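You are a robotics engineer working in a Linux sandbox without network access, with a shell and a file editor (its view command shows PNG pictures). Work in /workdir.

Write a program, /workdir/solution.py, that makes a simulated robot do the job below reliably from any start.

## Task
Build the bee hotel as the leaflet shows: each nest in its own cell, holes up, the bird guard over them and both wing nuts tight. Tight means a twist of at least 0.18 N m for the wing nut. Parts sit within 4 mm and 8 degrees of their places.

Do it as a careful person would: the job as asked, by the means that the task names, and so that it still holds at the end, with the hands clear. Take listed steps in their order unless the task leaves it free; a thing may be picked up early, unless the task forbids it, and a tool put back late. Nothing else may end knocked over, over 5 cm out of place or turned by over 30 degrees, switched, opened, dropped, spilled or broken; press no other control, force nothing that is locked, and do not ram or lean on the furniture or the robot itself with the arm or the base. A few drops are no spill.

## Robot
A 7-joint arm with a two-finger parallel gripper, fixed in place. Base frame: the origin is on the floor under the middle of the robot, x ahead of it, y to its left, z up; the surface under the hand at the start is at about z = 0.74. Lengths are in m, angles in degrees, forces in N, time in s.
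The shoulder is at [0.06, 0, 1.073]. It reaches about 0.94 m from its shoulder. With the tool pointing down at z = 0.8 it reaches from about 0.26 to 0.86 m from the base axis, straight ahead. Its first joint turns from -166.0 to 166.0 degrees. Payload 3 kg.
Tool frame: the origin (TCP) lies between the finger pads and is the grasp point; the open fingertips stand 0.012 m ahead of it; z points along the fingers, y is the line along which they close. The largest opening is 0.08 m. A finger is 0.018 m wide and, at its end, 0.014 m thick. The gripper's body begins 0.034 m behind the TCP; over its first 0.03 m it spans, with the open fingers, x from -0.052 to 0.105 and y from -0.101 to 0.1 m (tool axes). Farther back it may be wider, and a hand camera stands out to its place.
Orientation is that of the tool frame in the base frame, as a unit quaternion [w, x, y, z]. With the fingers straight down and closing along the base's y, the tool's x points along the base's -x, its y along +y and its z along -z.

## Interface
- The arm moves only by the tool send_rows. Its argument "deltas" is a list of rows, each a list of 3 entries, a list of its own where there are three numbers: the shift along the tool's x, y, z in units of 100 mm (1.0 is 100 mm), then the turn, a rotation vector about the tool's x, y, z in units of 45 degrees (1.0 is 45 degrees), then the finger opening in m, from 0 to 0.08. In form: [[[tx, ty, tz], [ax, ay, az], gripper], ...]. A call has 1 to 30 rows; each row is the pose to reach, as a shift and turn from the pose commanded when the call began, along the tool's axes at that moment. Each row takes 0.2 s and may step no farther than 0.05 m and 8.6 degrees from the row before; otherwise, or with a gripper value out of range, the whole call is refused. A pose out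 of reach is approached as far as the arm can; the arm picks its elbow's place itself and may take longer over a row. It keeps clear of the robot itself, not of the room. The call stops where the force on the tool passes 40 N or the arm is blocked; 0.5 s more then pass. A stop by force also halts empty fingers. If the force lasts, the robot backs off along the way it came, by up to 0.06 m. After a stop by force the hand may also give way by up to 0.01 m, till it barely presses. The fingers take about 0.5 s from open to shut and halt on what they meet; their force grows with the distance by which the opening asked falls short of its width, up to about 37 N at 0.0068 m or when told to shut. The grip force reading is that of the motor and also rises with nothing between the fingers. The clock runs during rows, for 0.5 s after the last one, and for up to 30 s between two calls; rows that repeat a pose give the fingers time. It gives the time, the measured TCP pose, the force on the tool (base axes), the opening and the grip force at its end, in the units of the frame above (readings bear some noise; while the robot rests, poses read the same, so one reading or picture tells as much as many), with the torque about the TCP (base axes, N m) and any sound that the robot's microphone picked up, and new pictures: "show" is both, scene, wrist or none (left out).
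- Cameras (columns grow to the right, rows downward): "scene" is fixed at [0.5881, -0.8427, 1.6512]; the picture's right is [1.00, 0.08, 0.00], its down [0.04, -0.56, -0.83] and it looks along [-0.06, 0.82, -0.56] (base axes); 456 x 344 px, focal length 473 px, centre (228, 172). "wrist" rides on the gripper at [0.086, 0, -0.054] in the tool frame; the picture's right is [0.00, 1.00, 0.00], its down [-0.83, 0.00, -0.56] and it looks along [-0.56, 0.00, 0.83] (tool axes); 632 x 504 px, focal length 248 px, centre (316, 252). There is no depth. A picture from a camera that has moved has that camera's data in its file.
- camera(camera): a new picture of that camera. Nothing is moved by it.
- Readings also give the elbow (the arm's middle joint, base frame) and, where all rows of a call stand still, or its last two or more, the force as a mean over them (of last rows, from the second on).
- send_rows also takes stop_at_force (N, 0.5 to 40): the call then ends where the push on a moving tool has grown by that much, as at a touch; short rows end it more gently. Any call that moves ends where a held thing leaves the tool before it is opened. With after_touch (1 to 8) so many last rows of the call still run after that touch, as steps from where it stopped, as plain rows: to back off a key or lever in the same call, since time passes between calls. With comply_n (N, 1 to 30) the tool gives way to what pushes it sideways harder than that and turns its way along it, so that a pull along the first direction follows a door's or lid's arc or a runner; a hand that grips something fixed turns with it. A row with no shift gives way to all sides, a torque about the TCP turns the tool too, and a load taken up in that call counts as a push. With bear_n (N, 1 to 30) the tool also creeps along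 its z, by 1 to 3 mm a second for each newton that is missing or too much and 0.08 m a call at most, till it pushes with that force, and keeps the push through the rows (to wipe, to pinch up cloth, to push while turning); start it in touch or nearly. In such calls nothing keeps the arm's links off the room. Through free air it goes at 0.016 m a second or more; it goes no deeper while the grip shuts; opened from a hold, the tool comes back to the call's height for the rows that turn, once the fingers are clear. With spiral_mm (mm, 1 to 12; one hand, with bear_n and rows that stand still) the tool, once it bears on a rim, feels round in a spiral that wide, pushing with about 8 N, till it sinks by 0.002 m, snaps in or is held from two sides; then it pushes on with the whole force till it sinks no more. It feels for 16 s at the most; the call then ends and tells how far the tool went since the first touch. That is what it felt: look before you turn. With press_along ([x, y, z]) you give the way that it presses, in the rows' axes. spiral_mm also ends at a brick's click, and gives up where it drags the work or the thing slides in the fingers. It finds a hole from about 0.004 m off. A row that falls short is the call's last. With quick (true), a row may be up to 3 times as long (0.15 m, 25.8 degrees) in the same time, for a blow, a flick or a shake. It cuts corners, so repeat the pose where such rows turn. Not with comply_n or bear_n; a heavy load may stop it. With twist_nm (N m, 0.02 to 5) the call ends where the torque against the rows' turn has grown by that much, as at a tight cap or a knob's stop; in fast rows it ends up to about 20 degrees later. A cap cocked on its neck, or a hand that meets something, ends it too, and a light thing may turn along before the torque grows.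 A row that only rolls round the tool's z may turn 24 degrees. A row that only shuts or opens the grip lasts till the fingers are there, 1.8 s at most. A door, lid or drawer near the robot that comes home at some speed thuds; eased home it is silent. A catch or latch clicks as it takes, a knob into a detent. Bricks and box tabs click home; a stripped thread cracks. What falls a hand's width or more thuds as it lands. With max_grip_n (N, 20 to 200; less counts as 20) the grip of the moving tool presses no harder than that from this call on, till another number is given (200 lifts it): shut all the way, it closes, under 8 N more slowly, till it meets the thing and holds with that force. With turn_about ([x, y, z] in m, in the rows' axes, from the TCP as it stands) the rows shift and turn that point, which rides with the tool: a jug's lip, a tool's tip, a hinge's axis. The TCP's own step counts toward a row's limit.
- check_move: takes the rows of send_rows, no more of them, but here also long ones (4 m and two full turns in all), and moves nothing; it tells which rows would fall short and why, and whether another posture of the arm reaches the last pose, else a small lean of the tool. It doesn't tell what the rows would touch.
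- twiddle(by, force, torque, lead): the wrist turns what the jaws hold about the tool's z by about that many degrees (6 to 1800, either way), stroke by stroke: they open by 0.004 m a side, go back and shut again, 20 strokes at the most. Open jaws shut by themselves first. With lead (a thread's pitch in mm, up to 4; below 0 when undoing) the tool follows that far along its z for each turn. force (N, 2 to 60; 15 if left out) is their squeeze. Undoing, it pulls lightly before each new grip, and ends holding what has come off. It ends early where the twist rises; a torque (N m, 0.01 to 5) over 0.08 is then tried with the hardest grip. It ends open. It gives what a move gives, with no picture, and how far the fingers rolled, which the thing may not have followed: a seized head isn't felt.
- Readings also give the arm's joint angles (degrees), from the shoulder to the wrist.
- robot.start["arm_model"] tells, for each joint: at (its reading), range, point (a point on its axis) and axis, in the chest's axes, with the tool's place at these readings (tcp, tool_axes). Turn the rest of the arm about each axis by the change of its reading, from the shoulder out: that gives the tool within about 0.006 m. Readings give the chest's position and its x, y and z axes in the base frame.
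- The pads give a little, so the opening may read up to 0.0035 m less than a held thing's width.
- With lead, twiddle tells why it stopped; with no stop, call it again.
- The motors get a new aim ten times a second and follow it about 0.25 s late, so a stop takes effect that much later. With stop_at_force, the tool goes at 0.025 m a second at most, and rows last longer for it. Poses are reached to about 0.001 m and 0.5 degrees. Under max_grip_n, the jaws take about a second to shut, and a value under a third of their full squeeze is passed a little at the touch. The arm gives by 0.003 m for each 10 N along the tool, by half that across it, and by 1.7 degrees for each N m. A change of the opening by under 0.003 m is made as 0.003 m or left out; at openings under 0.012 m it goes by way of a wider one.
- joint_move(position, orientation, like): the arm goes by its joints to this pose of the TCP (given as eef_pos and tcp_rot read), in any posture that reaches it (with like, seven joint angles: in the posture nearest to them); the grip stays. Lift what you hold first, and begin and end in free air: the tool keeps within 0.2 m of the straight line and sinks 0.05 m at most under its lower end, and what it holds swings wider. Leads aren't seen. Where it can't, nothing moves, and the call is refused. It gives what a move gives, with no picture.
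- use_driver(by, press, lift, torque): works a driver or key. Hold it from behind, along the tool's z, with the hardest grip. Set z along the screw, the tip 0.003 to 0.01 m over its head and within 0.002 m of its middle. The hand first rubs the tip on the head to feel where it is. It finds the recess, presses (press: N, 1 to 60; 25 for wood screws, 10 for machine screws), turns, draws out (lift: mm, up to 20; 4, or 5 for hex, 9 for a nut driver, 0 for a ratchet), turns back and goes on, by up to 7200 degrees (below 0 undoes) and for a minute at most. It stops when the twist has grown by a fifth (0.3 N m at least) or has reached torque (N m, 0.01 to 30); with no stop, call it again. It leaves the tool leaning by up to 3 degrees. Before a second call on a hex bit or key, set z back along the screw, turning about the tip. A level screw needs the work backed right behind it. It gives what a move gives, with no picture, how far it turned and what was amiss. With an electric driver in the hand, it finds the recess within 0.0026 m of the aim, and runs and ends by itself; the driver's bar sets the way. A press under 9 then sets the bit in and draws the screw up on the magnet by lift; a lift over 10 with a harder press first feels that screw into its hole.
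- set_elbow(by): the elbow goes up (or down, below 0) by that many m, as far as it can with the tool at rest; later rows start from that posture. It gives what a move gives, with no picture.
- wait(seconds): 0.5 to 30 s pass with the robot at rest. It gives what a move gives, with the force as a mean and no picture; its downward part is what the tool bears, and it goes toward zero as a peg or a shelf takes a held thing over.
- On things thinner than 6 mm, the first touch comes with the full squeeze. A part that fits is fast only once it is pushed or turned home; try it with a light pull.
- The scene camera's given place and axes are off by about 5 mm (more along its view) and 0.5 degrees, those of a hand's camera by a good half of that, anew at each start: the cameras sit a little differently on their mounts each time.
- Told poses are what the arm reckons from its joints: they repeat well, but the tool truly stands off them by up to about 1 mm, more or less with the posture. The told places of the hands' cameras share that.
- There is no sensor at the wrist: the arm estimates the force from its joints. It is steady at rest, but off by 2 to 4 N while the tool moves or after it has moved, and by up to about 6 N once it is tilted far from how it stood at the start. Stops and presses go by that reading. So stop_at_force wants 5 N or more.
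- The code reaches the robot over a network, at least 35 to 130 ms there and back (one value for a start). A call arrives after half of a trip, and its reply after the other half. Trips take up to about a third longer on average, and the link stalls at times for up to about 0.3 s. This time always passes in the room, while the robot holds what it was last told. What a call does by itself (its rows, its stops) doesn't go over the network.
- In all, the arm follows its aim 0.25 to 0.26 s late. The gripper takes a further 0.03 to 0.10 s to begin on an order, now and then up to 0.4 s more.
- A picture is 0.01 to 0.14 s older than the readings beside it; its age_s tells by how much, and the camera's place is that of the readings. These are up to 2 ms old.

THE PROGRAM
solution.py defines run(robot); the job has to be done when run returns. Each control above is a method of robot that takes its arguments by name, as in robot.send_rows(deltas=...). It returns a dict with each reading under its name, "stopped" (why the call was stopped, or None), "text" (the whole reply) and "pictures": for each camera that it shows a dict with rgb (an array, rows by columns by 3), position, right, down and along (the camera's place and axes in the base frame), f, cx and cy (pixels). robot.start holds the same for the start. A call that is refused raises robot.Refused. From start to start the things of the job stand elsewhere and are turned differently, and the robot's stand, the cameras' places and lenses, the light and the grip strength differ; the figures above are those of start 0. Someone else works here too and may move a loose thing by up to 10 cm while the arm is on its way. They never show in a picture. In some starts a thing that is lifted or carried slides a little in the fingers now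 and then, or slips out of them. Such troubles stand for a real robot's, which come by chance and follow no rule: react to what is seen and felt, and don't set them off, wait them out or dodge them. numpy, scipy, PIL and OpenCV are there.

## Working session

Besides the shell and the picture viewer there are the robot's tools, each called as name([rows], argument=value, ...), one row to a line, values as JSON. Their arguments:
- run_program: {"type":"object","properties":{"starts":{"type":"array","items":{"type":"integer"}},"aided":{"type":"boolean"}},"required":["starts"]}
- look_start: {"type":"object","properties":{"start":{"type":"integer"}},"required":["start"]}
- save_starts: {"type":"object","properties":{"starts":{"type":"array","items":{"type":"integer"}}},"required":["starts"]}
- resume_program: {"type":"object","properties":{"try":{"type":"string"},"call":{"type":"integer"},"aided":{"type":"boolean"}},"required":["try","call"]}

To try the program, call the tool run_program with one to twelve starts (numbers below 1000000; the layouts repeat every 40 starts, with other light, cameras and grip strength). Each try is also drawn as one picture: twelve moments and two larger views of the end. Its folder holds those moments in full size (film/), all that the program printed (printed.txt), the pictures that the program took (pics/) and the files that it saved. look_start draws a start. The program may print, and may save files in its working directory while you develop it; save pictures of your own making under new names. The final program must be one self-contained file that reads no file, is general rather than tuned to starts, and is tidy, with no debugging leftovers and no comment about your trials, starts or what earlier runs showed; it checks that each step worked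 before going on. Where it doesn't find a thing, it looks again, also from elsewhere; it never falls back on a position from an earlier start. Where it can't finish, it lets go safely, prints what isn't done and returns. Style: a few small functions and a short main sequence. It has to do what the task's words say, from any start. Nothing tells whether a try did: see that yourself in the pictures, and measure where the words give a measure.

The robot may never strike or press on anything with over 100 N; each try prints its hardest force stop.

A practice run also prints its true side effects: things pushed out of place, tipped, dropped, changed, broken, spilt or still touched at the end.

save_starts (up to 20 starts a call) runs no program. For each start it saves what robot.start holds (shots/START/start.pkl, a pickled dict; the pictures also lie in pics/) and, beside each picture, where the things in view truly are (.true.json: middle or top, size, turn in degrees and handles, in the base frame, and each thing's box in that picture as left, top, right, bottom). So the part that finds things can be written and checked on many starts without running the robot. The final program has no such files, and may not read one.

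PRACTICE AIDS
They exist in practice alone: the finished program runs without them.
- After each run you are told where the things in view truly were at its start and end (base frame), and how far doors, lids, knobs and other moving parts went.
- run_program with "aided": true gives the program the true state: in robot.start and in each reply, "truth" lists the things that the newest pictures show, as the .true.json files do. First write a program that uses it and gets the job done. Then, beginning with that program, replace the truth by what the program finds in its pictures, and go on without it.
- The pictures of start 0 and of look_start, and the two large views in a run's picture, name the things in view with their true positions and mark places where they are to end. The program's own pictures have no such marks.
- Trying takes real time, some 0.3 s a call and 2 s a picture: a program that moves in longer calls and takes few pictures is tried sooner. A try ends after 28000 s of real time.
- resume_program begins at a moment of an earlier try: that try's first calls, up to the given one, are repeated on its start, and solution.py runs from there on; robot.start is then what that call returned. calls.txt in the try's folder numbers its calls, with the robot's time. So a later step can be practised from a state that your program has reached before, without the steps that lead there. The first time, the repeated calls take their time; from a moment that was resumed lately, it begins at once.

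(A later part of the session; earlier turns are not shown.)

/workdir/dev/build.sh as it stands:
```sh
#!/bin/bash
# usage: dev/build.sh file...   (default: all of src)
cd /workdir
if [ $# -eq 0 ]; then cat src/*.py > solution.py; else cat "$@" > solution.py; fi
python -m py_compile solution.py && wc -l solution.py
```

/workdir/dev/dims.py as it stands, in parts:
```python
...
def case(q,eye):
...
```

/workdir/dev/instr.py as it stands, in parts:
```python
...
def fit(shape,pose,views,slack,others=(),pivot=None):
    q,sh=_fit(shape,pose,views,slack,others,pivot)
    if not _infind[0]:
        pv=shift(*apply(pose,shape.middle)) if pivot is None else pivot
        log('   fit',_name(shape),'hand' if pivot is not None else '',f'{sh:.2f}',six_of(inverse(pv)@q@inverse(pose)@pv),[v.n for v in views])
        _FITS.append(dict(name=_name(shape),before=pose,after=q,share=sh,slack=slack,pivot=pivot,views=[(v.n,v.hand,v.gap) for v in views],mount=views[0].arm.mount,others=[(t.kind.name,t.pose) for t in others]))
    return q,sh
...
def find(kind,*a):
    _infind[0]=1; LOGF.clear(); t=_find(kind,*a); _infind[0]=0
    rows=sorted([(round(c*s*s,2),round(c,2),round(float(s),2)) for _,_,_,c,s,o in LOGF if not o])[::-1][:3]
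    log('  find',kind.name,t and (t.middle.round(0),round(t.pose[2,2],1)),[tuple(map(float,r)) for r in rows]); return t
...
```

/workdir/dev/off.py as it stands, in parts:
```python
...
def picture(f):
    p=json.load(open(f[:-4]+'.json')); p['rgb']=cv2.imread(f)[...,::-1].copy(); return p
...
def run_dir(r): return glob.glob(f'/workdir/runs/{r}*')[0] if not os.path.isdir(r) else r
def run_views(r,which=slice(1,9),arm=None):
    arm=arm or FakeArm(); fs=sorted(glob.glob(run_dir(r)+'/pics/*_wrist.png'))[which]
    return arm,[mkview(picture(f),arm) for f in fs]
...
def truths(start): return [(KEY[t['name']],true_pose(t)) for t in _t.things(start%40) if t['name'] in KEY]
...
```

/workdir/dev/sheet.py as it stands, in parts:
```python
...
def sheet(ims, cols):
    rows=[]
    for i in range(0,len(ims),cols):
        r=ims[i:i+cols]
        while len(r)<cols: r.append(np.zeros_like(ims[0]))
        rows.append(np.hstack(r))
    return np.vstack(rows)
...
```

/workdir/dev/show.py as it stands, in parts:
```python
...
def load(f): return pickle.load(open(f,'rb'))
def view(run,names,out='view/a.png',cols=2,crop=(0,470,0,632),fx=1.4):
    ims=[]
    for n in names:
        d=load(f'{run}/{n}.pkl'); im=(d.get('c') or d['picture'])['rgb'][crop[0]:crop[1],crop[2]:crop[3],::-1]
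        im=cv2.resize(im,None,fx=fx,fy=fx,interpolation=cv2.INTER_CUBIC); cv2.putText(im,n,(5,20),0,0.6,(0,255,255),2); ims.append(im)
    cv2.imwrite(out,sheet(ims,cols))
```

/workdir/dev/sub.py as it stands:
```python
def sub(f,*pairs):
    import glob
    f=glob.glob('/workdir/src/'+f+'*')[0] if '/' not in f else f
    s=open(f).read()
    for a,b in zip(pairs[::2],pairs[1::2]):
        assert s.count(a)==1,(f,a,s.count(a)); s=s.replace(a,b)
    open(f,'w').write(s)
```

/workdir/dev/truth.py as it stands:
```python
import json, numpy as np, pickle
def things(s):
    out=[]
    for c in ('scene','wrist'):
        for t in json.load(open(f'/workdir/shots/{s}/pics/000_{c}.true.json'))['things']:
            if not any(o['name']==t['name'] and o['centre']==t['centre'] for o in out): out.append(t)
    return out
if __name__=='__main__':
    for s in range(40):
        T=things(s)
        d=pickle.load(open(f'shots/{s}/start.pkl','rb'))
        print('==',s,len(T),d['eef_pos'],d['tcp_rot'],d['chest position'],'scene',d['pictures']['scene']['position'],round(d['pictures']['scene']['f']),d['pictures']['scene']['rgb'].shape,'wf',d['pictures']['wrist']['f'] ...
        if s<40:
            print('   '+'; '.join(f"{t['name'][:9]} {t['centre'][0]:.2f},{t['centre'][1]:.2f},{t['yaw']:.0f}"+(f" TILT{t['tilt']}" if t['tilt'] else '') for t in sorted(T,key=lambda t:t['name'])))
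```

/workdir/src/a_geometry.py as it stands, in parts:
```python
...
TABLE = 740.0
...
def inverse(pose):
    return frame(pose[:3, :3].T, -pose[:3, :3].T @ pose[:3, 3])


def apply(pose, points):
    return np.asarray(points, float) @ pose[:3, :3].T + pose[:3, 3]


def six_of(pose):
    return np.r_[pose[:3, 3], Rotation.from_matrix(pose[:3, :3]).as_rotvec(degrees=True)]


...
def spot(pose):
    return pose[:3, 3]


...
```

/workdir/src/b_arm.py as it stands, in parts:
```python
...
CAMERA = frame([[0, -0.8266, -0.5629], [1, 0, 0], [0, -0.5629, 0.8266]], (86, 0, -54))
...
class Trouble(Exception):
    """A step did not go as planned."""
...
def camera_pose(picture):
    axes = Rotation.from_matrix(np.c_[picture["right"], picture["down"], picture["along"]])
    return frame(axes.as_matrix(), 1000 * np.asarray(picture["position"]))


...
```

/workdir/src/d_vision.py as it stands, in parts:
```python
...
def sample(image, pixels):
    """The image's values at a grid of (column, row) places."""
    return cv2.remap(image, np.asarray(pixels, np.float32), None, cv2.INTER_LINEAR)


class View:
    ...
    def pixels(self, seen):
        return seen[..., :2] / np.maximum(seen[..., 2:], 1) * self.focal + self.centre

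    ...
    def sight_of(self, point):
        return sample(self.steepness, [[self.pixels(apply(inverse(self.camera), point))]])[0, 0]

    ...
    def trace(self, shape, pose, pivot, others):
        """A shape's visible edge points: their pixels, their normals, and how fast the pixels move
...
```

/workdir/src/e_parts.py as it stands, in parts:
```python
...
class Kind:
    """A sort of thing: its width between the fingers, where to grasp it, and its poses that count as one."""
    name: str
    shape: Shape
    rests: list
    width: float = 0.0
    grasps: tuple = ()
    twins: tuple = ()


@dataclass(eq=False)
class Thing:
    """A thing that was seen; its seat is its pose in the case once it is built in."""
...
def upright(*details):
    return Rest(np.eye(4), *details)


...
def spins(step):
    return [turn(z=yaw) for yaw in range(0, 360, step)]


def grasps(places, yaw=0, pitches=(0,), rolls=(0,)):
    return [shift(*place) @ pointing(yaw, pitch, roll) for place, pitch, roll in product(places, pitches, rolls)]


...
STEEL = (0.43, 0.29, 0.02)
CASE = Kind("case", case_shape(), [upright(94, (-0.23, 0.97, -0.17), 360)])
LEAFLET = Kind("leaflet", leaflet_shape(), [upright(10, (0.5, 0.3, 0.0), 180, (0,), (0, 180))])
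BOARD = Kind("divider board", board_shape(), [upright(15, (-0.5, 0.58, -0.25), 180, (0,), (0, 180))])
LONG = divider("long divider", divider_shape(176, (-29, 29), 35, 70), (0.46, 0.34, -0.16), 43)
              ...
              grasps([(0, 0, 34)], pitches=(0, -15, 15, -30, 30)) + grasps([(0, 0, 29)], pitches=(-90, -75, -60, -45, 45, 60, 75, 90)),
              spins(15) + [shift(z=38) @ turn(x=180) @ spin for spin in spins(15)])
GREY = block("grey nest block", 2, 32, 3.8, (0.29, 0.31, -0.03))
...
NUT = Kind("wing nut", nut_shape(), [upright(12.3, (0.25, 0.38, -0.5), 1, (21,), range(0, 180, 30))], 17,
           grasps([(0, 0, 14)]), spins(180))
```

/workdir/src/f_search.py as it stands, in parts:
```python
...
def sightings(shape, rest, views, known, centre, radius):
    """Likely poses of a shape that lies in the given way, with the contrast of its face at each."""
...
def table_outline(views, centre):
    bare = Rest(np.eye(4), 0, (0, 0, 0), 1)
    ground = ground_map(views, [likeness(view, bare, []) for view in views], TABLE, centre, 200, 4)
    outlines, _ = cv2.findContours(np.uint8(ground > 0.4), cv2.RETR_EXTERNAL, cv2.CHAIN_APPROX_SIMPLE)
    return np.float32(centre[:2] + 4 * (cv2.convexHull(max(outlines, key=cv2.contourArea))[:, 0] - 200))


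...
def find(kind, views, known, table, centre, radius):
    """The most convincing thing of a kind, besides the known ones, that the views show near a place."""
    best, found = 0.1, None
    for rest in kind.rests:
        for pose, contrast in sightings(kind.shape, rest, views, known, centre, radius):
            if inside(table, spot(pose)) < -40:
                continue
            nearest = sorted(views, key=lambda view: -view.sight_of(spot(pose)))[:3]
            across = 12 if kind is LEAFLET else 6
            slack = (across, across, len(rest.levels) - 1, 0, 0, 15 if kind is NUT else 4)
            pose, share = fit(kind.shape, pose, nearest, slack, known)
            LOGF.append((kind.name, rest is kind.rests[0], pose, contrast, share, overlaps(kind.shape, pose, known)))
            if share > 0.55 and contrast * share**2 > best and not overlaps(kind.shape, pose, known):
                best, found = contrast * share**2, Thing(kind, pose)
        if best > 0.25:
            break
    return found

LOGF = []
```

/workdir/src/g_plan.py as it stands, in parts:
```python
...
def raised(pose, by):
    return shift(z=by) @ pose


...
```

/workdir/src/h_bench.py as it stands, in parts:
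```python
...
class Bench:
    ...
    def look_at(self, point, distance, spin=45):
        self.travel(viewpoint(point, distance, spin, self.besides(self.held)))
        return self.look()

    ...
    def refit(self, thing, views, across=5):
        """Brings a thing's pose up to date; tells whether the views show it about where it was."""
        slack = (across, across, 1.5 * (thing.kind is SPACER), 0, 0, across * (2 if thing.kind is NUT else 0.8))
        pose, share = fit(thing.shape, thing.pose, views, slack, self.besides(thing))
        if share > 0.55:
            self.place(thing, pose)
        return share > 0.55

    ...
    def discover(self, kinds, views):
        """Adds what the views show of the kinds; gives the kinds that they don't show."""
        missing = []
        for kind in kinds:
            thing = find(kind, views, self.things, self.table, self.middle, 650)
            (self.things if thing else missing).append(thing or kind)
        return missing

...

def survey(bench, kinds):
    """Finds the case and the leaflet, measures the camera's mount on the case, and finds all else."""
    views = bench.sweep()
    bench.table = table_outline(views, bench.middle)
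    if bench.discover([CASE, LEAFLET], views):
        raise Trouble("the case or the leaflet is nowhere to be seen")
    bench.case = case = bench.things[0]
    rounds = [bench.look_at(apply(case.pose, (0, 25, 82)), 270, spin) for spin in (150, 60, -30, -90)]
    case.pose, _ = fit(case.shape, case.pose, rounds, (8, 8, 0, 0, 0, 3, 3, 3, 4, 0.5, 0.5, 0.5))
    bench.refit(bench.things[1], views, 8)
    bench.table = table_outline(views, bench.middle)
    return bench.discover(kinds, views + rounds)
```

```bash
cd /workdir && cat dev/show.py dev/sheet.py; python - <<'E'
import sys; sys.path.insert(0,'dev')
from off import *
arm,V=run_views('009')
cv2.imwrite('view/a.png',sheet([v.rgb[...,::-1] for v in V[:6]],3))
for v in V:
    red, green, blue = np.moveaxis(v.image, 2, 0)
    teal = (np.minimum(green, blue) > 1.12 * red) & (green > 0.9 * blue) & (green > 50)
    print(teal.mean(), np.median(v.image[teal],0), v.image[200,316])
E
cat runs/009_start45/calls.txt | cut -c1-200
```

```text
import sys,pickle,cv2,numpy as np
sys.path.insert(0,'/workdir/dev')
from sheet import sheet
def load(f): return pickle.load(open(f,'rb'))
def view(run,names,out='view/a.png',cols=2,crop=(0,470,0,632),fx=1.4):
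    ims=[]
    for n in names:
        d=load(f'{run}/{n}.pkl'); im=(d.get('c') or d['picture'])['rgb'][crop[0]:crop[1],crop[2]:crop[3],::-1]
        im=cv2.resize(im,None,fx=fx,fy=fx,interpolation=cv2.INTER_CUBIC); cv2.putText(im,n,(5,20),0,0.6,(0,255,255),2); ims.append(im)
    cv2.imwrite(out,sheet(ims,cols))
import pickle, numpy as np, cv2, sys
def sheet(ims, cols):
    rows=[]
    for i in range(0,len(ims),cols):
        r=ims[i:i+cols]
        while len(r)<cols: r.append(np.zeros_like(ims[0]))
        rows.append(np.hstack(r))
    return np.vstack(rows)
if __name__=='__main__':
    for k in range(0,40,12):
        ims=[]
        for s in range(k,min(40,k+12)):
            d=pickle.load(open(f'shots/{s}/start.pkl','rb'))
            im=d['pictures']['scene']['rgb'][:,:,::-1].copy()
            cv2.putText(im,str(s),(5,20),0,0.7,(0,255,255),2)
            ims.append(im)
        cv2.imwrite(f'view/scene{k}.png',sheet(ims,4))
    d=pickle.load(open(f'shots/0/start.pkl','rb'))
    cv2.imwrite('view/s0.png',cv2.resize(d['pictures']['scene']['rgb'][:,:,::-1],None,fx=3.5,fy=3.5,interpolation=cv2.INTER_CUBIC))
    cv2.imwrite('view/w0.png',cv2.resize(d['pictures']['wrist']['rgb'][:,:,::-1],None,fx=2.5,fy=2.5,interpolation=cv2.INTER_CUBIC))
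0.04641036266827406 [ 96.78 111.83 112.64] [ 98.75 125.25 103.04]
0.009503089210367691 [ 83.23 112.57  93.7 ] [96.99 61.09 34.78]
0.007475010046212578 [ 75.62 102.76  85.25] [235.58 199.97 130.76]
0.003541289933694997 [ 75.42 102.11  85.03] [228.51 185.52 117.48]
0.0005964938718103275 [65.14 87.15 73.58] [78.55 99.83 83.02]
0.0007597448262005224 [72.94 98.76 81.97] [108.15 136.25 114.56]
3.139441430580671e-05 [43.64 60.24 49.23] [129.28  92.07  49.89]
1.2557765722322685e-05 [38.74 52.82 43.78] [112.09  69.31  44.71]
1 4.0 s send_rows
2 4.0 s camera
3 5.8 s send_rows
4 5.8 s camera
5 7.6 s send_rows
6 7.7 s camera
7 9.5 s send_rows
8 9.5 s camera
9 11.3 s send_rows
10 11.3 s camera
11 13.1 s send_rows
12 13.2 s camera
13 15.0 s send_rows
14 15.0 s camera
15 16.8 s send_rows
16 16.8 s camera
```

View /workdir/view/a.png

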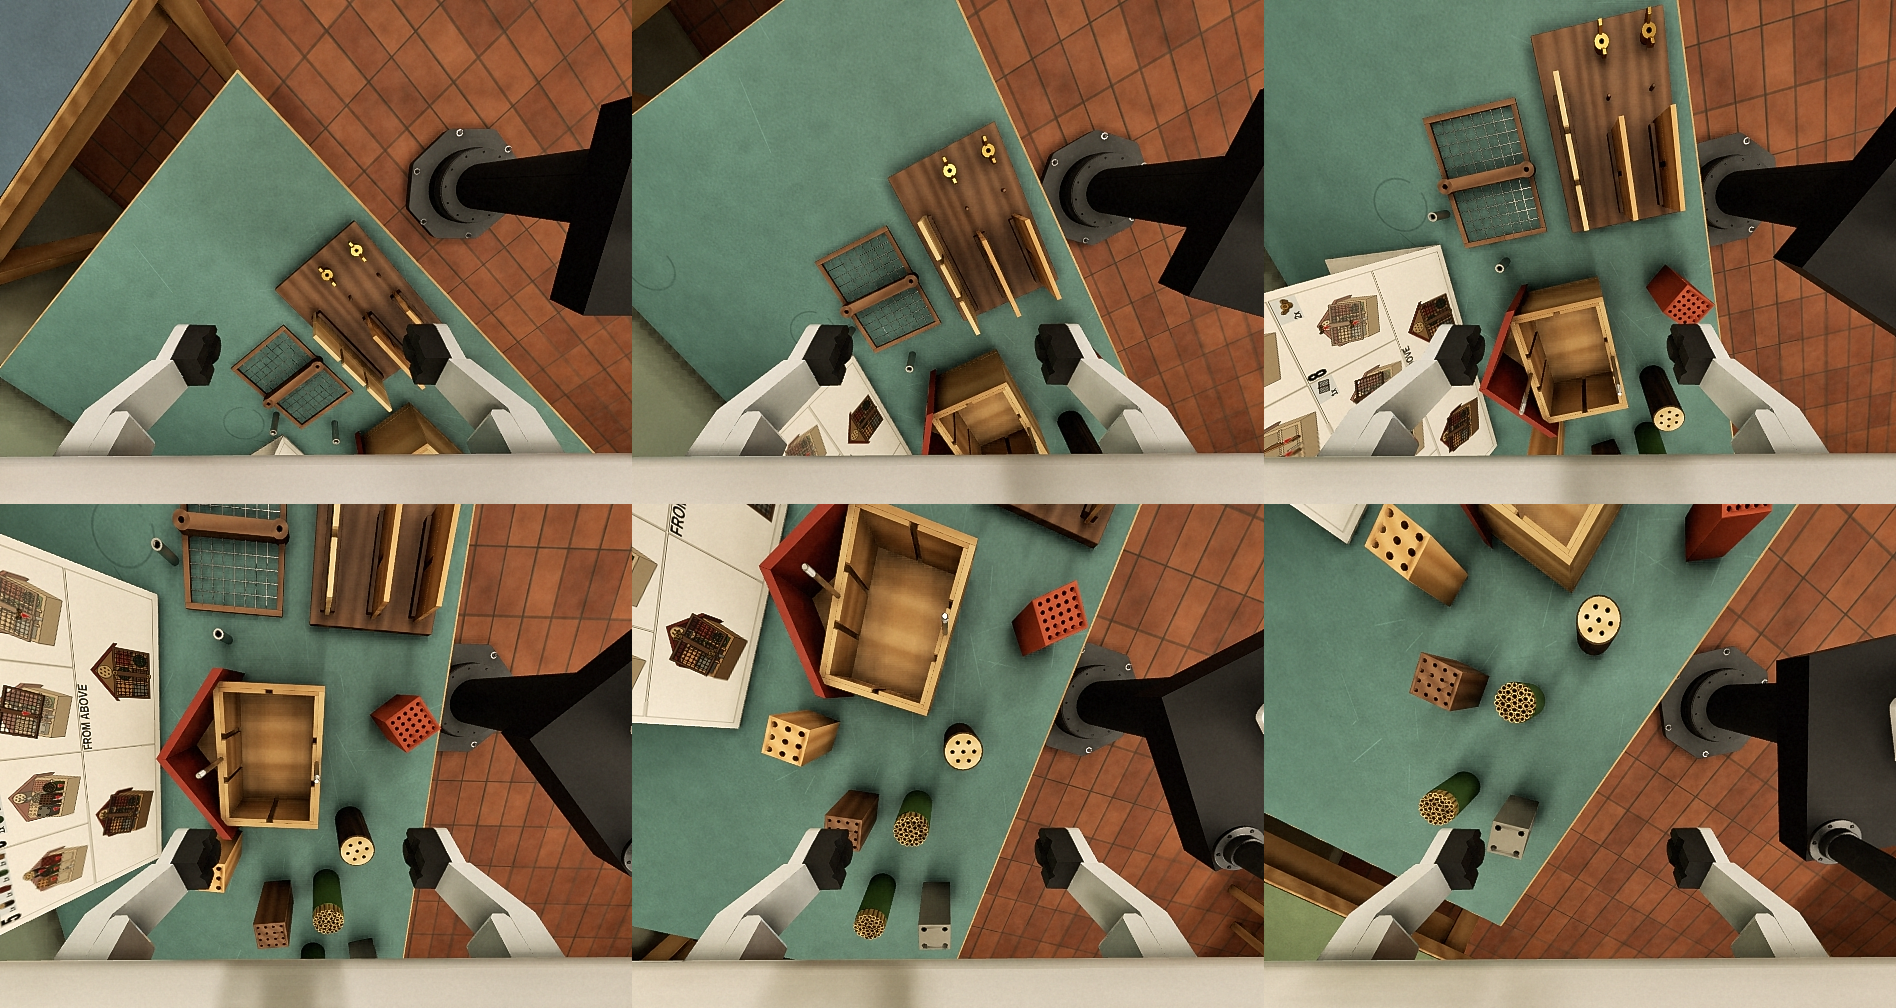

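```bash
cd /workdir && python - <<'E'
import sys; sys.path.insert(0,'dev')
from off import *
np.set_printoptions(precision=2,suppress=True,linewidth=160)
out=[]
for s in range(40):
    d=pickle.load(open(f'shots/{s}/start.pkl','rb')); im=d['pictures']['wrist']['rgb'].astype(float)
    body=np.median(im[475:500].reshape(-1,3),0); out.append(np.r_[body[0]/body[1],body[2]/body[1],body[1]])
out=np.array(out); print(out.min(0),out.max(0),out.mean(0))
for r in ['005','007','008_start41','008_start44','008_start52','008_start56','009']:
    arm,V=run_views(r,slice(1,9))
    o=[]
    for v in V[1:7]:
        body=np.median(v.image[475:500].reshape(-1,3),0)
        red, green, blue = np.moveaxis(v.image, 2, 0)
        teal = (green > 1.1 * red) & (green > 0.85 * blue) & (green > 50)
        t=np.median(v.image[teal],0); o.append(np.r_[teal.mean(),t[1],t[0]/t[1],t[2]/t[1],body[1],body[0]/body[1],body[2]/body[1]])
    print(r); print(np.array(o))
E
```

```text
[  0.97   0.85 129.  ] [  1.13   1.01 219.  ] [  1.03   0.93 176.2 ]
005
[[  0.38 152.38   0.7    0.99 184.14   0.98   0.97]
 [  0.36 145.49   0.69   0.98 205.44   0.97   1.  ]
 [  0.35 154.28   0.7    0.96 165.28   0.97   0.97]
 [  0.38 150.91   0.7    0.98 198.75   0.97   0.97]
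 [  0.37 152.96   0.7    0.97 182.64   0.95   0.94]
 [  0.36 166.52   0.7    0.98 231.14   0.97   0.98]]
007
[]
008_start41
[[  0.34 159.25   0.75   0.95 232.45   1.02   0.98]
 [  0.35 141.95   0.74   0.95 214.11   1.02   0.98]
 [  0.29 147.62   0.75   0.95 225.87   1.02   0.98]
 [  0.31 147.13   0.75   0.95 228.92   1.02   0.99]
 [  0.39 160.58   0.74   0.95 233.7    1.02   1.  ]
 [  0.31 154.32   0.75   0.97 230.87   1.02   1.  ]]
008_start44
[[  0.29 183.83   0.77   0.91  94.88   1.37   0.7 ]
 [  0.37 165.18   0.76   0.89  96.78   1.45   0.67]
 [  0.32 182.92   0.75   0.92 116.61   1.39   0.65]
 [  0.29 149.29   0.76   0.91 159.82   0.83   0.9 ]
 [  0.36 153.06   0.74   0.91 157.18   0.94   0.9 ]
 [  0.42 170.22   0.75   0.92 172.55   0.96   0.9 ]]
008_start52
[[  0.46 131.49   0.68   0.98 191.77   0.98   1.01]
 [  0.4  123.46   0.68   0.98 188.66   0.98   1.01]
 [  0.33 124.12   0.7    0.98 190.78   0.98   1.  ]
 [  0.37 144.87   0.7    0.98 215.79   0.98   1.  ]
 [  0.42 125.22   0.69   0.98 181.84   0.99   0.98]
 [  0.42 125.     0.69   0.97 174.78   0.98   0.99]]
008_start56
[[  0.4  114.61   0.68   0.98 145.26   0.93   0.95]
 [  0.45 115.54   0.66   0.98 150.93   0.93   0.96]
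 [  0.4  109.89   0.65   0.98 142.96   0.92   0.96]
 [  0.38 120.36   0.66   0.99 145.59   0.93   0.97]
 [  0.42 115.92   0.65   0.99 156.49   0.93   0.97]
 [  0.46 123.46   0.67   0.99 163.2    0.94   0.99]]
009
[[  0.37 130.47   0.77   0.83 195.1    1.06   0.9 ]
 [  0.31 119.34   0.77   0.83 200.26   1.05   0.91]
 [  0.24 112.65   0.79   0.83 200.75   1.06   0.9 ]
 [  0.3  124.58   0.78   0.83 201.57   1.06   0.9 ]
 [  0.36 127.21   0.78   0.83 198.5    1.06   0.89]
 [  0.28 138.69   0.78   0.83 202.71   1.06   0.89]]
```

```bash
cd /workdir && python - <<'E'
import sys; sys.path.insert(0,'dev')
from sub import sub
sub('d_','''        teal = (np.minimum(green, blue) > 1.12 * red) & (green > 0.9 * blue) & (green > 50)
        table = np.median(self.image[teal], 0) if teal.mean() > 0.02 else np.array([90, 135, 130])
''','''        teal = (green > 1.13 * red) & (blue > 0.95 * red) & (green > 0.92 * blue) & (green > 50)
        table = np.median(self.image[teal], 0) if teal.mean() > 0.01 else np.array([100, 135, 125])
''')
E
python dev/tfind.py 009_start45; dev/build.sh src/*.py dev/instr.py
```

```text
009_start45 18s case 0.44,0.90 (0.21,0.47) | leaflet 0.51,1.00 (0.55,0.93) [ 0.06 -0.3   0.02 -0.06 -0.06  0.09] 0.58 | long 0.78,0.86 (0.51,0.70) | short 0.74,0.84 (0.55,0.58) | short 0.72,0.80 (0.54,0.51) | board 0.55,0.79 (0.38,0.59) | guard 0.59,0.92 (0.28,0.58) | log 0.62,0.92 (0.14,0.75) | pale MISSING (0.19,0.62) | red 0.51,0.89 (0.12,0.34) | grey 0.83,0.86 (0.20,0.30) | brown 0.59,0.90 (0.15,0.39) | reed 0.21,0.77 (0.14,0.24) | reed 0.21,0.75 (0.14,0.24) | nut 0.44,0.76 | nut 0.32,0.85 | spacer 0.60,0.96 (0.35,0.56) | spacer 0.56,0.94 (0.35,0.56)
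1141 solution.py
```

run_program(starts=[45])

```text
start 45: the program ran to its end; ended at 17 s after 16 calls; force stops 0; side effects: none; picture: runs/010_start45/film.png
truly, at the start (base frame, m): bee hotel case middle [0.455, 0.539, 0.814], turned -46.0 degrees; long divider middle [0.571, 0.267, 0.79], turned -48.0 degrees; short divider middle [0.506, 0.246, 0.79], turned -48.0 degrees; spacer middle [0.705, 0.433, 0.759], turned 120.0 degrees; short divider middle [0.463, 0.208, 0.79], turned -48.0 degrees; spacer middle [0.59, 0.454, 0.759], turned 71.0 degrees; pale nest block middle [0.37, 0.704, 0.785], turned -140.0 degrees; reed bundle middle [0.078, 0.773, 0.785], turned -53.0 degrees; red nest block middle [0.341, 0.353, 0.785], turned 85.0 degrees; grey nest block middle [0.013, 0.694, 0.785], turned -28.0 degrees; brown nest block middle [0.231, 0.716, 0.785], turned 52.0 degrees; reed bundle middle [0.189, 0.633, 0.785], turned -17.0 degrees; nest log middle [0.254, 0.518, 0.785], turned -57.0 degrees; bird guard middle [0.67, 0.35, 0.748], turned -48.0 degrees; wing nut middle [0.611, 0.13, 0.772], turned -48.0 degrees; wing nut middle [0.567, 0.092, 0.772], turned -48.0 degrees
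truly, at the end (base frame, m): bee hotel case middle [0.455, 0.539, 0.814], turned -46.0 degrees; long divider middle [0.571, 0.267, 0.79], turned -48.0 degrees; short divider middle [0.506, 0.246, 0.79], turned -48.0 degrees; spacer middle [0.705, 0.433, 0.759], turned 120.0 degrees; short divider middle [0.463, 0.208, 0.79], turned -48.0 degrees; pale nest block middle [0.37, 0.704, 0.785], turned -140.0 degrees; reed bundle middle [0.078, 0.773, 0.785], turned -53.0 degrees; red nest block middle [0.341, 0.353, 0.785], turned 85.0 degrees; grey nest block middle [0.013, 0.694, 0.785], turned -28.0 degrees; brown nest block middle [0.231, 0.716, 0.785], turned 52.0 degrees; reed bundle middle [0.189, 0.633, 0.785], turned -17.0 degrees; nest log middle [0.254, 0.518, 0.785], turned -57.0 degrees; bird guard middle [0.67, 0.35, 0.748], turned -48.0 degrees
SPACER, SPACER]))
          ~~~~~~^^^^^^^^^^^^^^^^^^^^^^^^^^^^^^^^^^^^^^^^^^^^^^^^^^^^^^^^^^^^^^^^^^^^^^^^^^^^^^^^^^^^^^^^^^^^^^^^^^^^^^^^^^^^^^
  File "solution.py", line 1125, in g
    try: r=f(*a,**k)
           ~^^^^^^^^
  File "solution.py", line 955, in survey
    raise Trouble("the case or the leaflet is nowhere to be seen")
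<run_path>.Trouble: the case or the leaflet is nowhere to be seen
```

```bash
cd /workdir && head -8 runs/010_start45/log.txt; python - <<'E'
import sys; sys.path.insert(0,'dev')
from off import *
arm,V=run_views('010')
d=pickle.load(open('shots/5/start.pkl','rb'))
sc=camera_pose(d['pictures']['scene']); print(spot(sc) + sc[:3, 2] * (TABLE - sc[2, 3]) / sc[2, 2])
p=picture(glob.glob('runs/010*/pics/000_scene.png')[0]); sc=camera_pose(p); mid=spot(sc) + sc[:3, 2] * (TABLE - sc[2, 3]) / sc[2, 2]; print(mid)
tab=table_outline(V,mid); print(tab)
for k in (CASE,LEAFLET):
    LOGF.clear(); find(k,V,[],tab,mid,650)
    for r in LOGF: print(r[0],spot(r[2]),r[3:])
T=truths(45); P=dict(T)['case']; print(fit(CASE.shape,P,V,[10,10,0,0,0,4,3,3,4,.5,.5,.5])[1], six_of(inverse(CAMERA)@arm.mount))
P=dict(T)['pale']
for v in V:
    px=v.pixels(apply(inverse(v.camera),apply(P,[(8,8,90),(-8,8,90),(8,-8,90),(-8,-8,90)])))
    print(v.sight_of(spot(P)), sample(v.tint,[px])[0].mean(0), sample(v.image,[px])[0].mean(0))
E
```

```text
[6]    pose off [ 0.29 -0.95 -0.63 -0.25  0.04  0.25]
[16]   find case None [(0.13, 0.44, 0.55), (0.03, 0.27, 0.33), (0.03, 0.27, 0.31)]
[16]   find leaflet (array([529., 592., 872.]), np.float64(1.0)) [(0.46, 0.54, 0.93), (0.43, 0.5, 0.92), (0.37, 0.58, 0.8)]
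[16]  TROUBLE in survey : the case or the leaflet is nowhere to be seen
[16] Traceback (most recent call last):
  File "solution.py", line 1139, in run
    try: _run(_Robot(robot))
         ~~~~^^^^^^^^^^^^^^^
[322.71 507.02 740.  ]
[386.59 487.15 740.  ]
[[ 742.59 -136.85]
 [1102.59  223.15]
 [1102.59  227.15]
 [1074.59  491.15]
 [1054.59  511.15]
 [ 890.59  671.15]
 [ 390.59 1083.15]
 [ 106.59 1131.15]
 [ 102.59 1131.15]
 [  14.59 1043.15]
 [-217.41  807.15]
 [-217.41  799.15]
 [-201.41  783.15]
 [ 734.59 -136.85]]
case [428.15 518.25 740.  ] (0.4377112090587616, np.float64(0.43671607753705816), False)
case [467.21 729.31 740.  ] (0.27228811383247375, np.float64(0.29357798165137616), False)
case [444.33 513.19 740.  ] (0.2637968063354492, np.float64(0.281214848143982), False)
case [484.85 725.81 740.  ] (0.23849128186702728, np.float64(0.32650273224043713), False)
case [486.79 725.42 740.  ] (0.22524482011795044, np.float64(0.2816166883963494), False)
case [450.84 512.19 740.  ] (0.20547643303871155, np.float64(0.296875), False)
leaflet [587.84 669.61 740.  ] (0.5827910900115967, np.float64(0.9285714285714286), False)
leaflet [563.81 648.95 740.  ] (0.5827910900115967, np.float64(0.627906976744186), False)
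leaflet [570.56 691.82 740.  ] (0.5410093665122986, np.float64(0.8666666666666667), False)
leaflet [554.58 660.32 740.  ] (0.5410093665122986, np.float64(0.5609756097560976), False)
leaflet [605.18 644.51 740.  ] (0.5270094871520996, np.float64(0.7857142857142857), False)
leaflet [585.22 621.56 740.  ] (0.5270094871520996, np.float64(0.4318181818181818), False)
leaflet [553.69 713.5  740.  ] (0.49870550632476807, np.float64(0.8461538461538461), False)
leaflet [524.37 698.72 740.  ] (0.49870550632476807, np.float64(0.45454545454545453), False)
leaflet [625.4  621.34 740.  ] (0.4759256839752197, np.float64(0.9285714285714286), False)
leaflet [599.58 603.59 740.  ] (0.4759256839752197, np.float64(0.43209876543209874), False)
leaflet [534.76 735.36 740.  ] (0.4611770510673523, 0.0, False)
leaflet [511.02 715.44 740.  ] (0.4611770510673523, np.float64(0.4358974358974359), False)
0.9124778237729154 [ 0.7   0.12 -4.77  0.34  0.23  0.05]
0.0 [0. 0. 0.] [0. 0. 0.]
0.0 [0. 0. 0.] [0. 0. 0.]
0.0 [0.58 0.29 0.07] [205.3  194.78 176.18]
0.0 [-0.65  0.43 -0.21] [93.7  73.44 45.14]
0.36247626 [ 0.45  0.45 -0.33] [240.94 192.58 113.83]
0.28678995 [ 0.38  0.46 -0.35] [231.19 183.02 105.71]
0.0 [0. 0. 0.] [0. 0. 0.]
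0.0 [0. 0. 0.] [0. 0. 0.]
```

```bash
cd /workdir && python - <<'E'
import sys; sys.path.insert(0,'dev')
from off import *
for r in ['010','008_start41','008_start44','008_start52','008_start56']:
    arm,V=run_views(r)
    st=int(run_dir(r).split('start')[1])
    T=truths(st); P=dict(T)['case']; fit(CASE.shape,P,V,[10,10,0,0,0,4,3,3,4,.5,.5,.5])
    mid=(spot(V[3].camera)+spot(V[4].camera))/2
    known=[Thing(CASE,P)]
    print(r)
    for pose,c in sightings(LEAFLET.shape,LEAFLET.rests[0],V,known,mid,650):
        q,s=fit(LEAFLET.shape,pose,V,(25,25,0,0,0,4),known)
        n=sum(len(v.trace(LEAFLET.shape,q,q,known)[0]) for v in V)
        if s>0.5: print('  ',six_of(inverse(P)@q),round(c,2),round(s,2),n)
E
```

```text
010
   [ -6.28 191.14   0.5   -0.    -0.    -5.79] 0.61 0.83 139
   [ -6.33 191.16   0.5   -0.    -0.    -5.78] 0.56 0.85 139
   [ -6.15 191.15   0.5   -0.    -0.    -5.79] 0.55 0.83 138
   [-60.72 228.08   0.5   -0.    -0.   174.35] 0.51 0.66 42
   [-84.94 199.16   0.5   -0.    -0.    -5.8 ] 0.51 0.6 134
   [ 32.07 187.28   0.5    0.     0.    -5.76] 0.51 0.67 139
   [-114.77  202.15    0.5     0.     -0.     -5.81] 0.48 0.62 128
008_start41
   [261.91  45.99   0.5   -0.    -0.   -95.88] 0.66 0.85 123
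   [261.73  43.87   0.5   -0.    -0.   -95.87] 0.61 0.78 126
   [261.75  44.16   0.5   -0.    -0.   -95.87] 0.6 0.78 126
   [258.56  13.24   0.5   -0.    -0.   -95.85] 0.56 0.67 129
   [265.94  85.09   0.5    0.    -0.   -95.88] 0.55 0.64 123
   [253.91 -31.97   0.5   -0.    -0.   -95.87] 0.52 0.6 137
008_start44
   [179.32 109.26   0.5   -0.    -0.   -95.9 ] 0.61 0.86 182
   [179.32 109.27   0.5   -0.    -0.   -95.9 ] 0.57 0.85 182
   [179.15 107.78   0.5   -0.    -0.   -95.91] 0.56 0.78 182
   [175.08  68.04   0.5   -0.     0.   -95.85] 0.51 0.69 184
   [183.32 147.89   0.5    0.     0.   -95.9 ] 0.51 0.68 177
008_start52
   [342.11  28.5    0.5   -0.    -0.   -89.23] 0.59 0.82 212
   [342.11  28.2    0.5   -0.    -0.   -89.24] 0.55 0.8 212
   [341.65  64.11   0.5   -0.    -0.    90.78] 0.54 0.52 251
   [342.11  28.84   0.5   -0.    -0.   -89.22] 0.54 0.77 212
   [343.11 -39.43   0.5   -0.     0.   -89.17] 0.5 0.64 190
008_start56
   [-28.96 244.9    0.5   -0.    -0.    -9.37] 0.66 0.88 139
   [-28.95 244.91   0.5   -0.    -0.    -9.37] 0.61 0.88 139
   [-28.98 244.91   0.5   -0.    -0.    -9.37] 0.6 0.88 139
   [  9.37 238.57   0.5   -0.    -0.    -9.32] 0.56 0.7 138
   [-69.05 251.48   0.5   -0.    -0.    -9.34] 0.55 0.63 145
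   [ 46.89 232.4    0.5   -0.     0.    -9.29] 0.51 0.7 146
```

View /workdir/view/scene0.png

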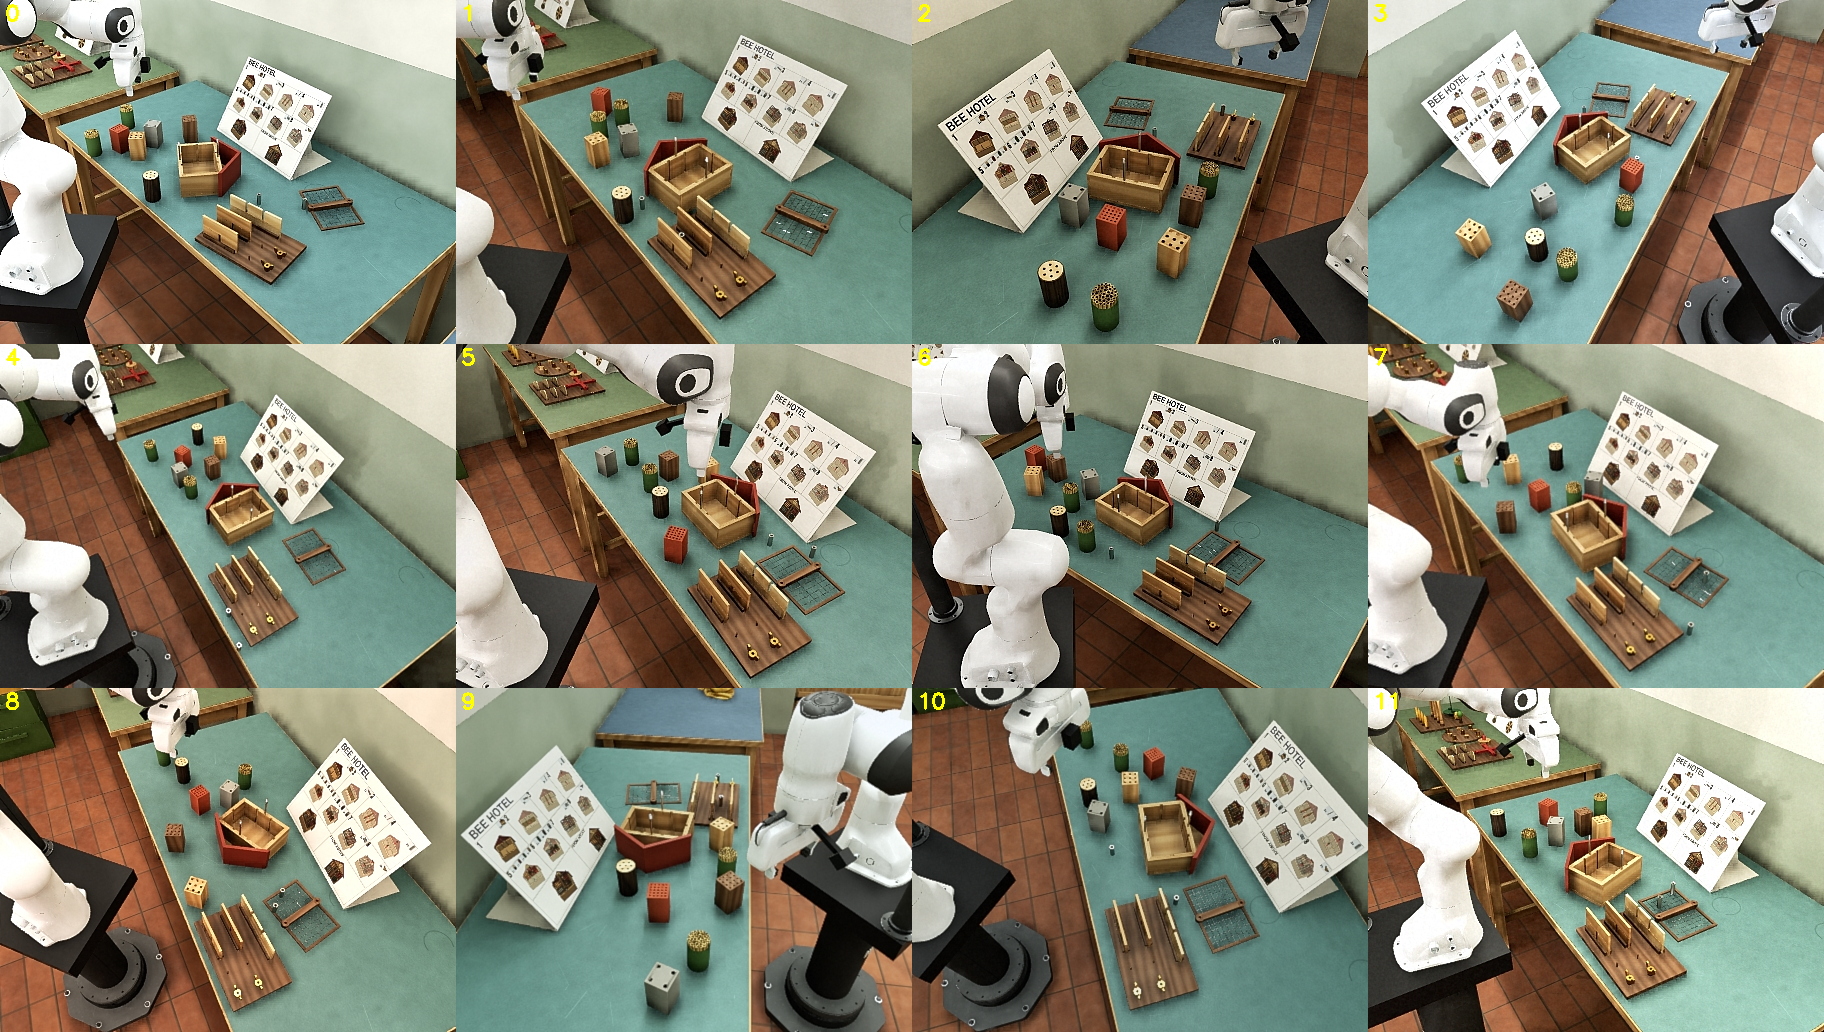

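```bash
cd /workdir && python - <<'E'
import sys; sys.path.insert(0,'dev')
from sub import sub
sub('f_','''            nearest = sorted(views, key=lambda view: -view.sight_of(spot(pose)))[:3]
            across = 12 if kind is LEAFLET else 6
            slack = (across, across, len(rest.levels) - 1, 0, 0, 15 if kind is NUT else 4)
            pose, share = fit(kind.shape, pose, nearest, slack, known)
''','''            nearest = sorted(views, key=lambda view: -view.sight_of(spot(pose)))[:8 if kind is LEAFLET else 3]
            pose, share = fit(kind.shape, pose, nearest, kind.slack, known)
''')
sub('e_','''    twins: tuple = ()
''','''    twins: tuple = ()
    slack: tuple = (6, 6, 0, 0, 0, 4)
''','[upright(94, (-0.23, 0.97, -0.17), 360)])','[upright(94, (-0.23, 0.97, -0.17), 360)], slack=(8, 8, 6, 0, 0, 4))',
'180, (0,), (0, 180))])\nBOARD','180, (0,), (0, 180))], slack=(25, 25, 0, 0, 0, 4))\nBOARD',
'for spin in spins(15)])','for spin in spins(15)], (6, 6, 2, 0, 0, 4))',
'grasps([(0, 0, 14)]), spins(180))','grasps([(0, 0, 14)]), spins(180), (6, 6, 0, 0, 0, 15))')
sub('h_','''    if bench.discover([CASE, LEAFLET], views):
        raise Trouble("the case or the leaflet is nowhere to be seen")
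    bench.case = case = bench.things[0]
    rounds = [bench.look_at(apply(case.pose, (0, 25, 82)), 270, spin) for spin in (150, 60, -30, -90)]
    case.pose, _ = fit(case.shape, case.pose, rounds, (8, 8, 0, 0, 0, 3, 3, 3, 4, 0.5, 0.5, 0.5))
    bench.refit(bench.things[1], views, 8)
''','''    if bench.discover([CASE], views):
        raise Trouble("the case is nowhere to be seen")
    bench.case = case = bench.things[0]
    calibrate(case, views)
    if bench.discover([LEAFLET], views):
        raise Trouble("the leaflet is nowhere to be seen")
    rounds = [bench.look_at(apply(case.pose, (0, 25, 82)), 270, spin) for spin in (150, 60, -30, -90)]
    calibrate(case, rounds)
''','''def survey(''','''def calibrate(case, views):
    level = raised(case.pose, TABLE - case.pose[2, 3])
    case.pose, _ = fit(case.shape, level, views, (8, 8, 0, 0, 0, 3, 3, 3, 4, 0.5, 0.5, 0.5))


def survey(''')
E
python dev/tfind.py 010; dev/build.sh src/*.py dev/instr.py
```

```text
010 15s case 0.44,0.90 (0.22,0.47) | leaflet 0.61,0.83 (0.56,0.86) [ 0.43  0.56 -0.75 -0.25 -0.82 -0.54] 0.89 | long 0.78,0.86 (0.50,0.69) | short 0.75,0.84 (0.55,0.57) | short 0.72,0.80 (0.53,0.51) | board 0.55,0.79 (0.37,0.58) | guard 0.59,0.92 (0.30,0.55) | log 0.62,0.90 (0.13,0.75) | pale 0.62,0.87 (0.15,0.35) | red 0.52,0.90 (0.13,0.33) | grey 0.82,0.86 (0.21,0.30) | brown 0.61,0.88 (0.15,0.39) | reed 0.21,0.74 (0.17,0.28) | reed 0.20,0.74 (0.17,0.28) | nut 0.45,0.76 | nut 0.32,0.85 | spacer 0.59,0.97 (0.34,0.56) | spacer 0.54,0.95 (0.34,0.56)
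1147 solution.py
```

run_program(starts=[45])

```text
start 45: the program ran to its end; ended at 67 s after 35 calls; force stops 0; side effects: hotel long is still touched; picture: runs/011_start45/film.png
truly, at the start (base frame, m): bee hotel case middle [0.455, 0.539, 0.814], turned -46.0 degrees; long divider middle [0.571, 0.267, 0.79], turned -48.0 degrees; short divider middle [0.506, 0.246, 0.79], turned -48.0 degrees; spacer middle [0.705, 0.433, 0.759], turned 120.0 degrees; short divider middle [0.463, 0.208, 0.79], turned -48.0 degrees; spacer middle [0.59, 0.454, 0.759], turned 71.0 degrees; pale nest block middle [0.37, 0.704, 0.785], turned -140.0 degrees; reed bundle middle [0.078, 0.773, 0.785], turned -53.0 degrees; red nest block middle [0.341, 0.353, 0.785], turned 85.0 degrees; grey nest block middle [0.013, 0.694, 0.785], turned -28.0 degrees; brown nest block middle [0.231, 0.716, 0.785], turned 52.0 degrees; reed bundle middle [0.189, 0.633, 0.785], turned -17.0 degrees; nest log middle [0.254, 0.518, 0.785], turned -57.0 degrees; bird guard middle [0.67, 0.35, 0.748], turned -48.0 degrees; wing nut middle [0.611, 0.13, 0.772], turned -48.0 degrees; wing nut middle [0.567, 0.092, 0.772], turned -48.0 degrees
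truly, at the end (base frame, m): bee hotel case middle [0.455, 0.539, 0.814], turned -46.0 degrees; long divider middle [0.429, 0.514, 0.888], turned -45.0 degrees; short divider middle [0.506, 0.246, 0.79], turned -48.0 degrees; short divider middle [0.463, 0.208, 0.79], turned -48.0 degrees; pale nest block middle [0.37, 0.704, 0.785], turned -140.0 degrees; reed bundle middle [0.078, 0.773, 0.785], turned -53.0 degrees; red nest block middle [0.341, 0.353, 0.785], turned 85.0 degrees; grey nest block middle [0.013, 0.694, 0.785], turned -28.0 degrees; brown nest block middle [0.231, 0.716, 0.785], turned 52.0 degrees; reed bundle middle [0.189, 0.633, 0.785], turned -17.0 degrees; nest log middle [0.254, 0.518, 0.785], turned -57.0 degrees; bird guard middle [0.67, 0.35, 0.748], turned -48.0 degrees; leaflet middle [0.638, 0.706, 0.873], turned -52.0 degrees; divider board middle [0.545, 0.203, 0.754], turned -48.0 degrees
[]
_up(bench, goal_of, on_case)
                 ~~~~~~~^^^^^^^^^^^^^^^^^^^^^^^^^
  File "solution.py", line 1131, in g
    try: r=f(*a,**k)
           ~^^^^^^^^
  File "solution.py", line 1019, in line_up
    bench.travel(hand)
    ~~~~~~~~~~~~^^^^^^
  File "solution.py", line 891, in travel
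    raise Trouble("there is no clear way for the arm")
<run_path>.Trouble: there is no clear way for the arm
```

```bash
cd /workdir && grep -v '^  File\|^    [a-z~^ ]' runs/011*/log.txt | cut -c1-400; cat runs/011*/calls.txt | tail -14
```

```text
[2]    pose off [ 0.19 -0.76  0.03  0.08  0.09 -0.  ]
[4]    pose off [-0.24  0.82 -0.26  0.04  0.15  0.06]
[8]    pose off [ 0.43 -0.77 -0.95 -0.05 -0.09  0.28]
[16]    pose off [ 0.74 -0.41 -0.45 -0.02 -0.03  0.25]
[16]   find case (array([453., 544., 809.]), np.float64(1.0)) [(0.2, 0.43, 0.68), (0.03, 0.26, 0.31), (0.03, 0.21, 0.39)]
[16]    fit case  0.91 [ 0.8  -3.03 -0.    0.   -0.    0.12] [2, 4, 6, 8, 10, 12, 14, 16]
[16]   find leaflet (array([636., 711., 872.]), np.float64(1.0)) [(0.38, 0.61, 0.8), (0.38, 0.56, 0.82), (0.34, 0.55, 0.79)]
[18]    pose off [ 0.77 -1.66  0.69  0.01  0.12 -0.26]
[20]    pose off [ 0.52  0.31  0.73 -0.33  0.03 -0.13]
[24]    fit case  0.98 [-0.31 -0.73  0.   -0.    0.    0.22] [18, 20, 22, 24]
[24]   find long divider (array([571., 269., 790.]), np.float64(1.0)) [(0.46, 0.75, 0.79), (0.22, 0.5, 0.67), (0.21, 0.5, 0.65)]
[24]   find short divider (array([506., 247., 790.]), np.float64(1.0)) [(0.42, 0.72, 0.77), (0.37, 0.69, 0.74), (0.14, 0.53, 0.51)]
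[24]   find short divider (array([464., 208., 790.]), np.float64(1.0)) [(0.37, 0.69, 0.74), (0.12, 0.51, 0.49)]
[24]   find divider board (array([546., 205., 754.]), np.float64(1.0)) [(0.32, 0.56, 0.76), (0.21, 0.56, 0.61), (0.13, 0.38, 0.59)]
[24]   find bird guard (array([669., 352., 748.]), np.float64(1.0)) [(0.49, 0.56, 0.94), (0.09, 0.28, 0.55), (0.09, 0.26, 0.59)]
[24]   find nest log (array([253., 518., 785.]), np.float64(1.0)) [(0.44, 0.62, 0.84), (0.08, 0.14, 0.73), (0.01, 0.16, 0.26)]
[24]   find pale nest block (array([368., 704., 785.]), np.float64(1.0)) [(0.43, 0.59, 0.85), (0.02, 0.16, 0.32)]
[24]   find red nest block (array([341., 354., 785.]), np.float64(1.0)) [(0.41, 0.52, 0.89), (0.01, 0.13, 0.28), (0.01, 0.12, 0.35)]
[24]   find grey nest block (array([ 11., 694., 785.]), np.float64(1.0)) [(0.65, 0.82, 0.89), (0.02, 0.21, 0.29), (0.02, 0.2, 0.29)]
[24]   find brown nest block (array([229., 716., 785.]), np.float64(1.0)) [(0.44, 0.61, 0.86), (0.02, 0.12, 0.39), (0.01, 0.13, 0.28)]
[24]   find reed bundle (array([187., 633., 785.]), np.float64(1.0)) [(0.12, 0.22, 0.74), (0.11, 0.21, 0.73)]
[24]   find reed bundle (array([ 75., 774., 785.]), np.float64(1.0)) [(0.11, 0.21, 0.73)]
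[24]   find wing nut (array([611., 132., 772.]), np.float64(1.0)) [(0.24, 0.33, 0.84), (0.23, 0.45, 0.72), (0.18, 0.33, 0.74)]
[24]   find wing nut (array([568.,  93., 772.]), np.float64(1.0)) [(0.23, 0.45, 0.72), (0.17, 0.45, 0.61), (0.14, 0.45, 0.56)]
[24]   find spacer (array([703., 435., 758.]), np.float64(1.0)) [(0.53, 0.59, 0.94), (0.41, 0.45, 0.95), (0.4, 0.45, 0.95)]
[24]   find spacer (array([589., 456., 759.]), np.float64(1.0)) [(0.4, 0.45, 0.95), (0.3, 0.34, 0.94), (0.05, 0.21, 0.47)]
[24] === surveyed, mount [ 1.1  -0.3  -3.38  0.25  0.33 -0.16] bias [-0.92 -0.26  1.54] (19.6s)
[24]  plan long divider [567.92  31.97 818.     0.     0.   100.18] g [43. -0. 63.] 
[27]    pose off [ 0.35  0.38 -1.17  0.05  0.32  0.07]
[27]    fit long divider  0.65 [-0.12 -0.27 -0.    0.   -0.    0.08] [27]
[29]    fit long divider  0.77 [-0.03 -0.3  -0.    0.   -0.    0.01] [29, 27]
[31]   feel True left [0. 0. 0.] F [0.1, 0.4, 0.8] j [29.5, 27.0, 2.4, 123.1, -2.0, 29.9, -99.0] 
[32]   grip 0 gap 6.1 f 33.4 
[35]    fit long divider hand 0.87 [ 0.64  0.1   1.43  0.12 -0.97 -0.32] [35]
[35]    fit case  0.96 [ 0.51  0.2   0.    0.    0.   -0.07] [35]
[35]  TROUBLE in line_up : there is no clear way for the arm
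[35]  TROUBLE in install : there is no clear way for the arm
[35] Traceback (most recent call last):
<run_path>.Trouble: there is no clear way for the arm

22 32.3 s camera
23 35.1 s send_rows
24 35.1 s camera
25 54.5 s send_rows
26 55.7 s send_rows
27 55.7 s camera
28 57.5 s send_rows
29 57.6 s camera
30 58.8 s send_rows
31 60.7 s send_rows
32 61.9 s send_rows
33 63.3 s send_rows
34 67.3 s send_rows
35 67.3 s camera
```

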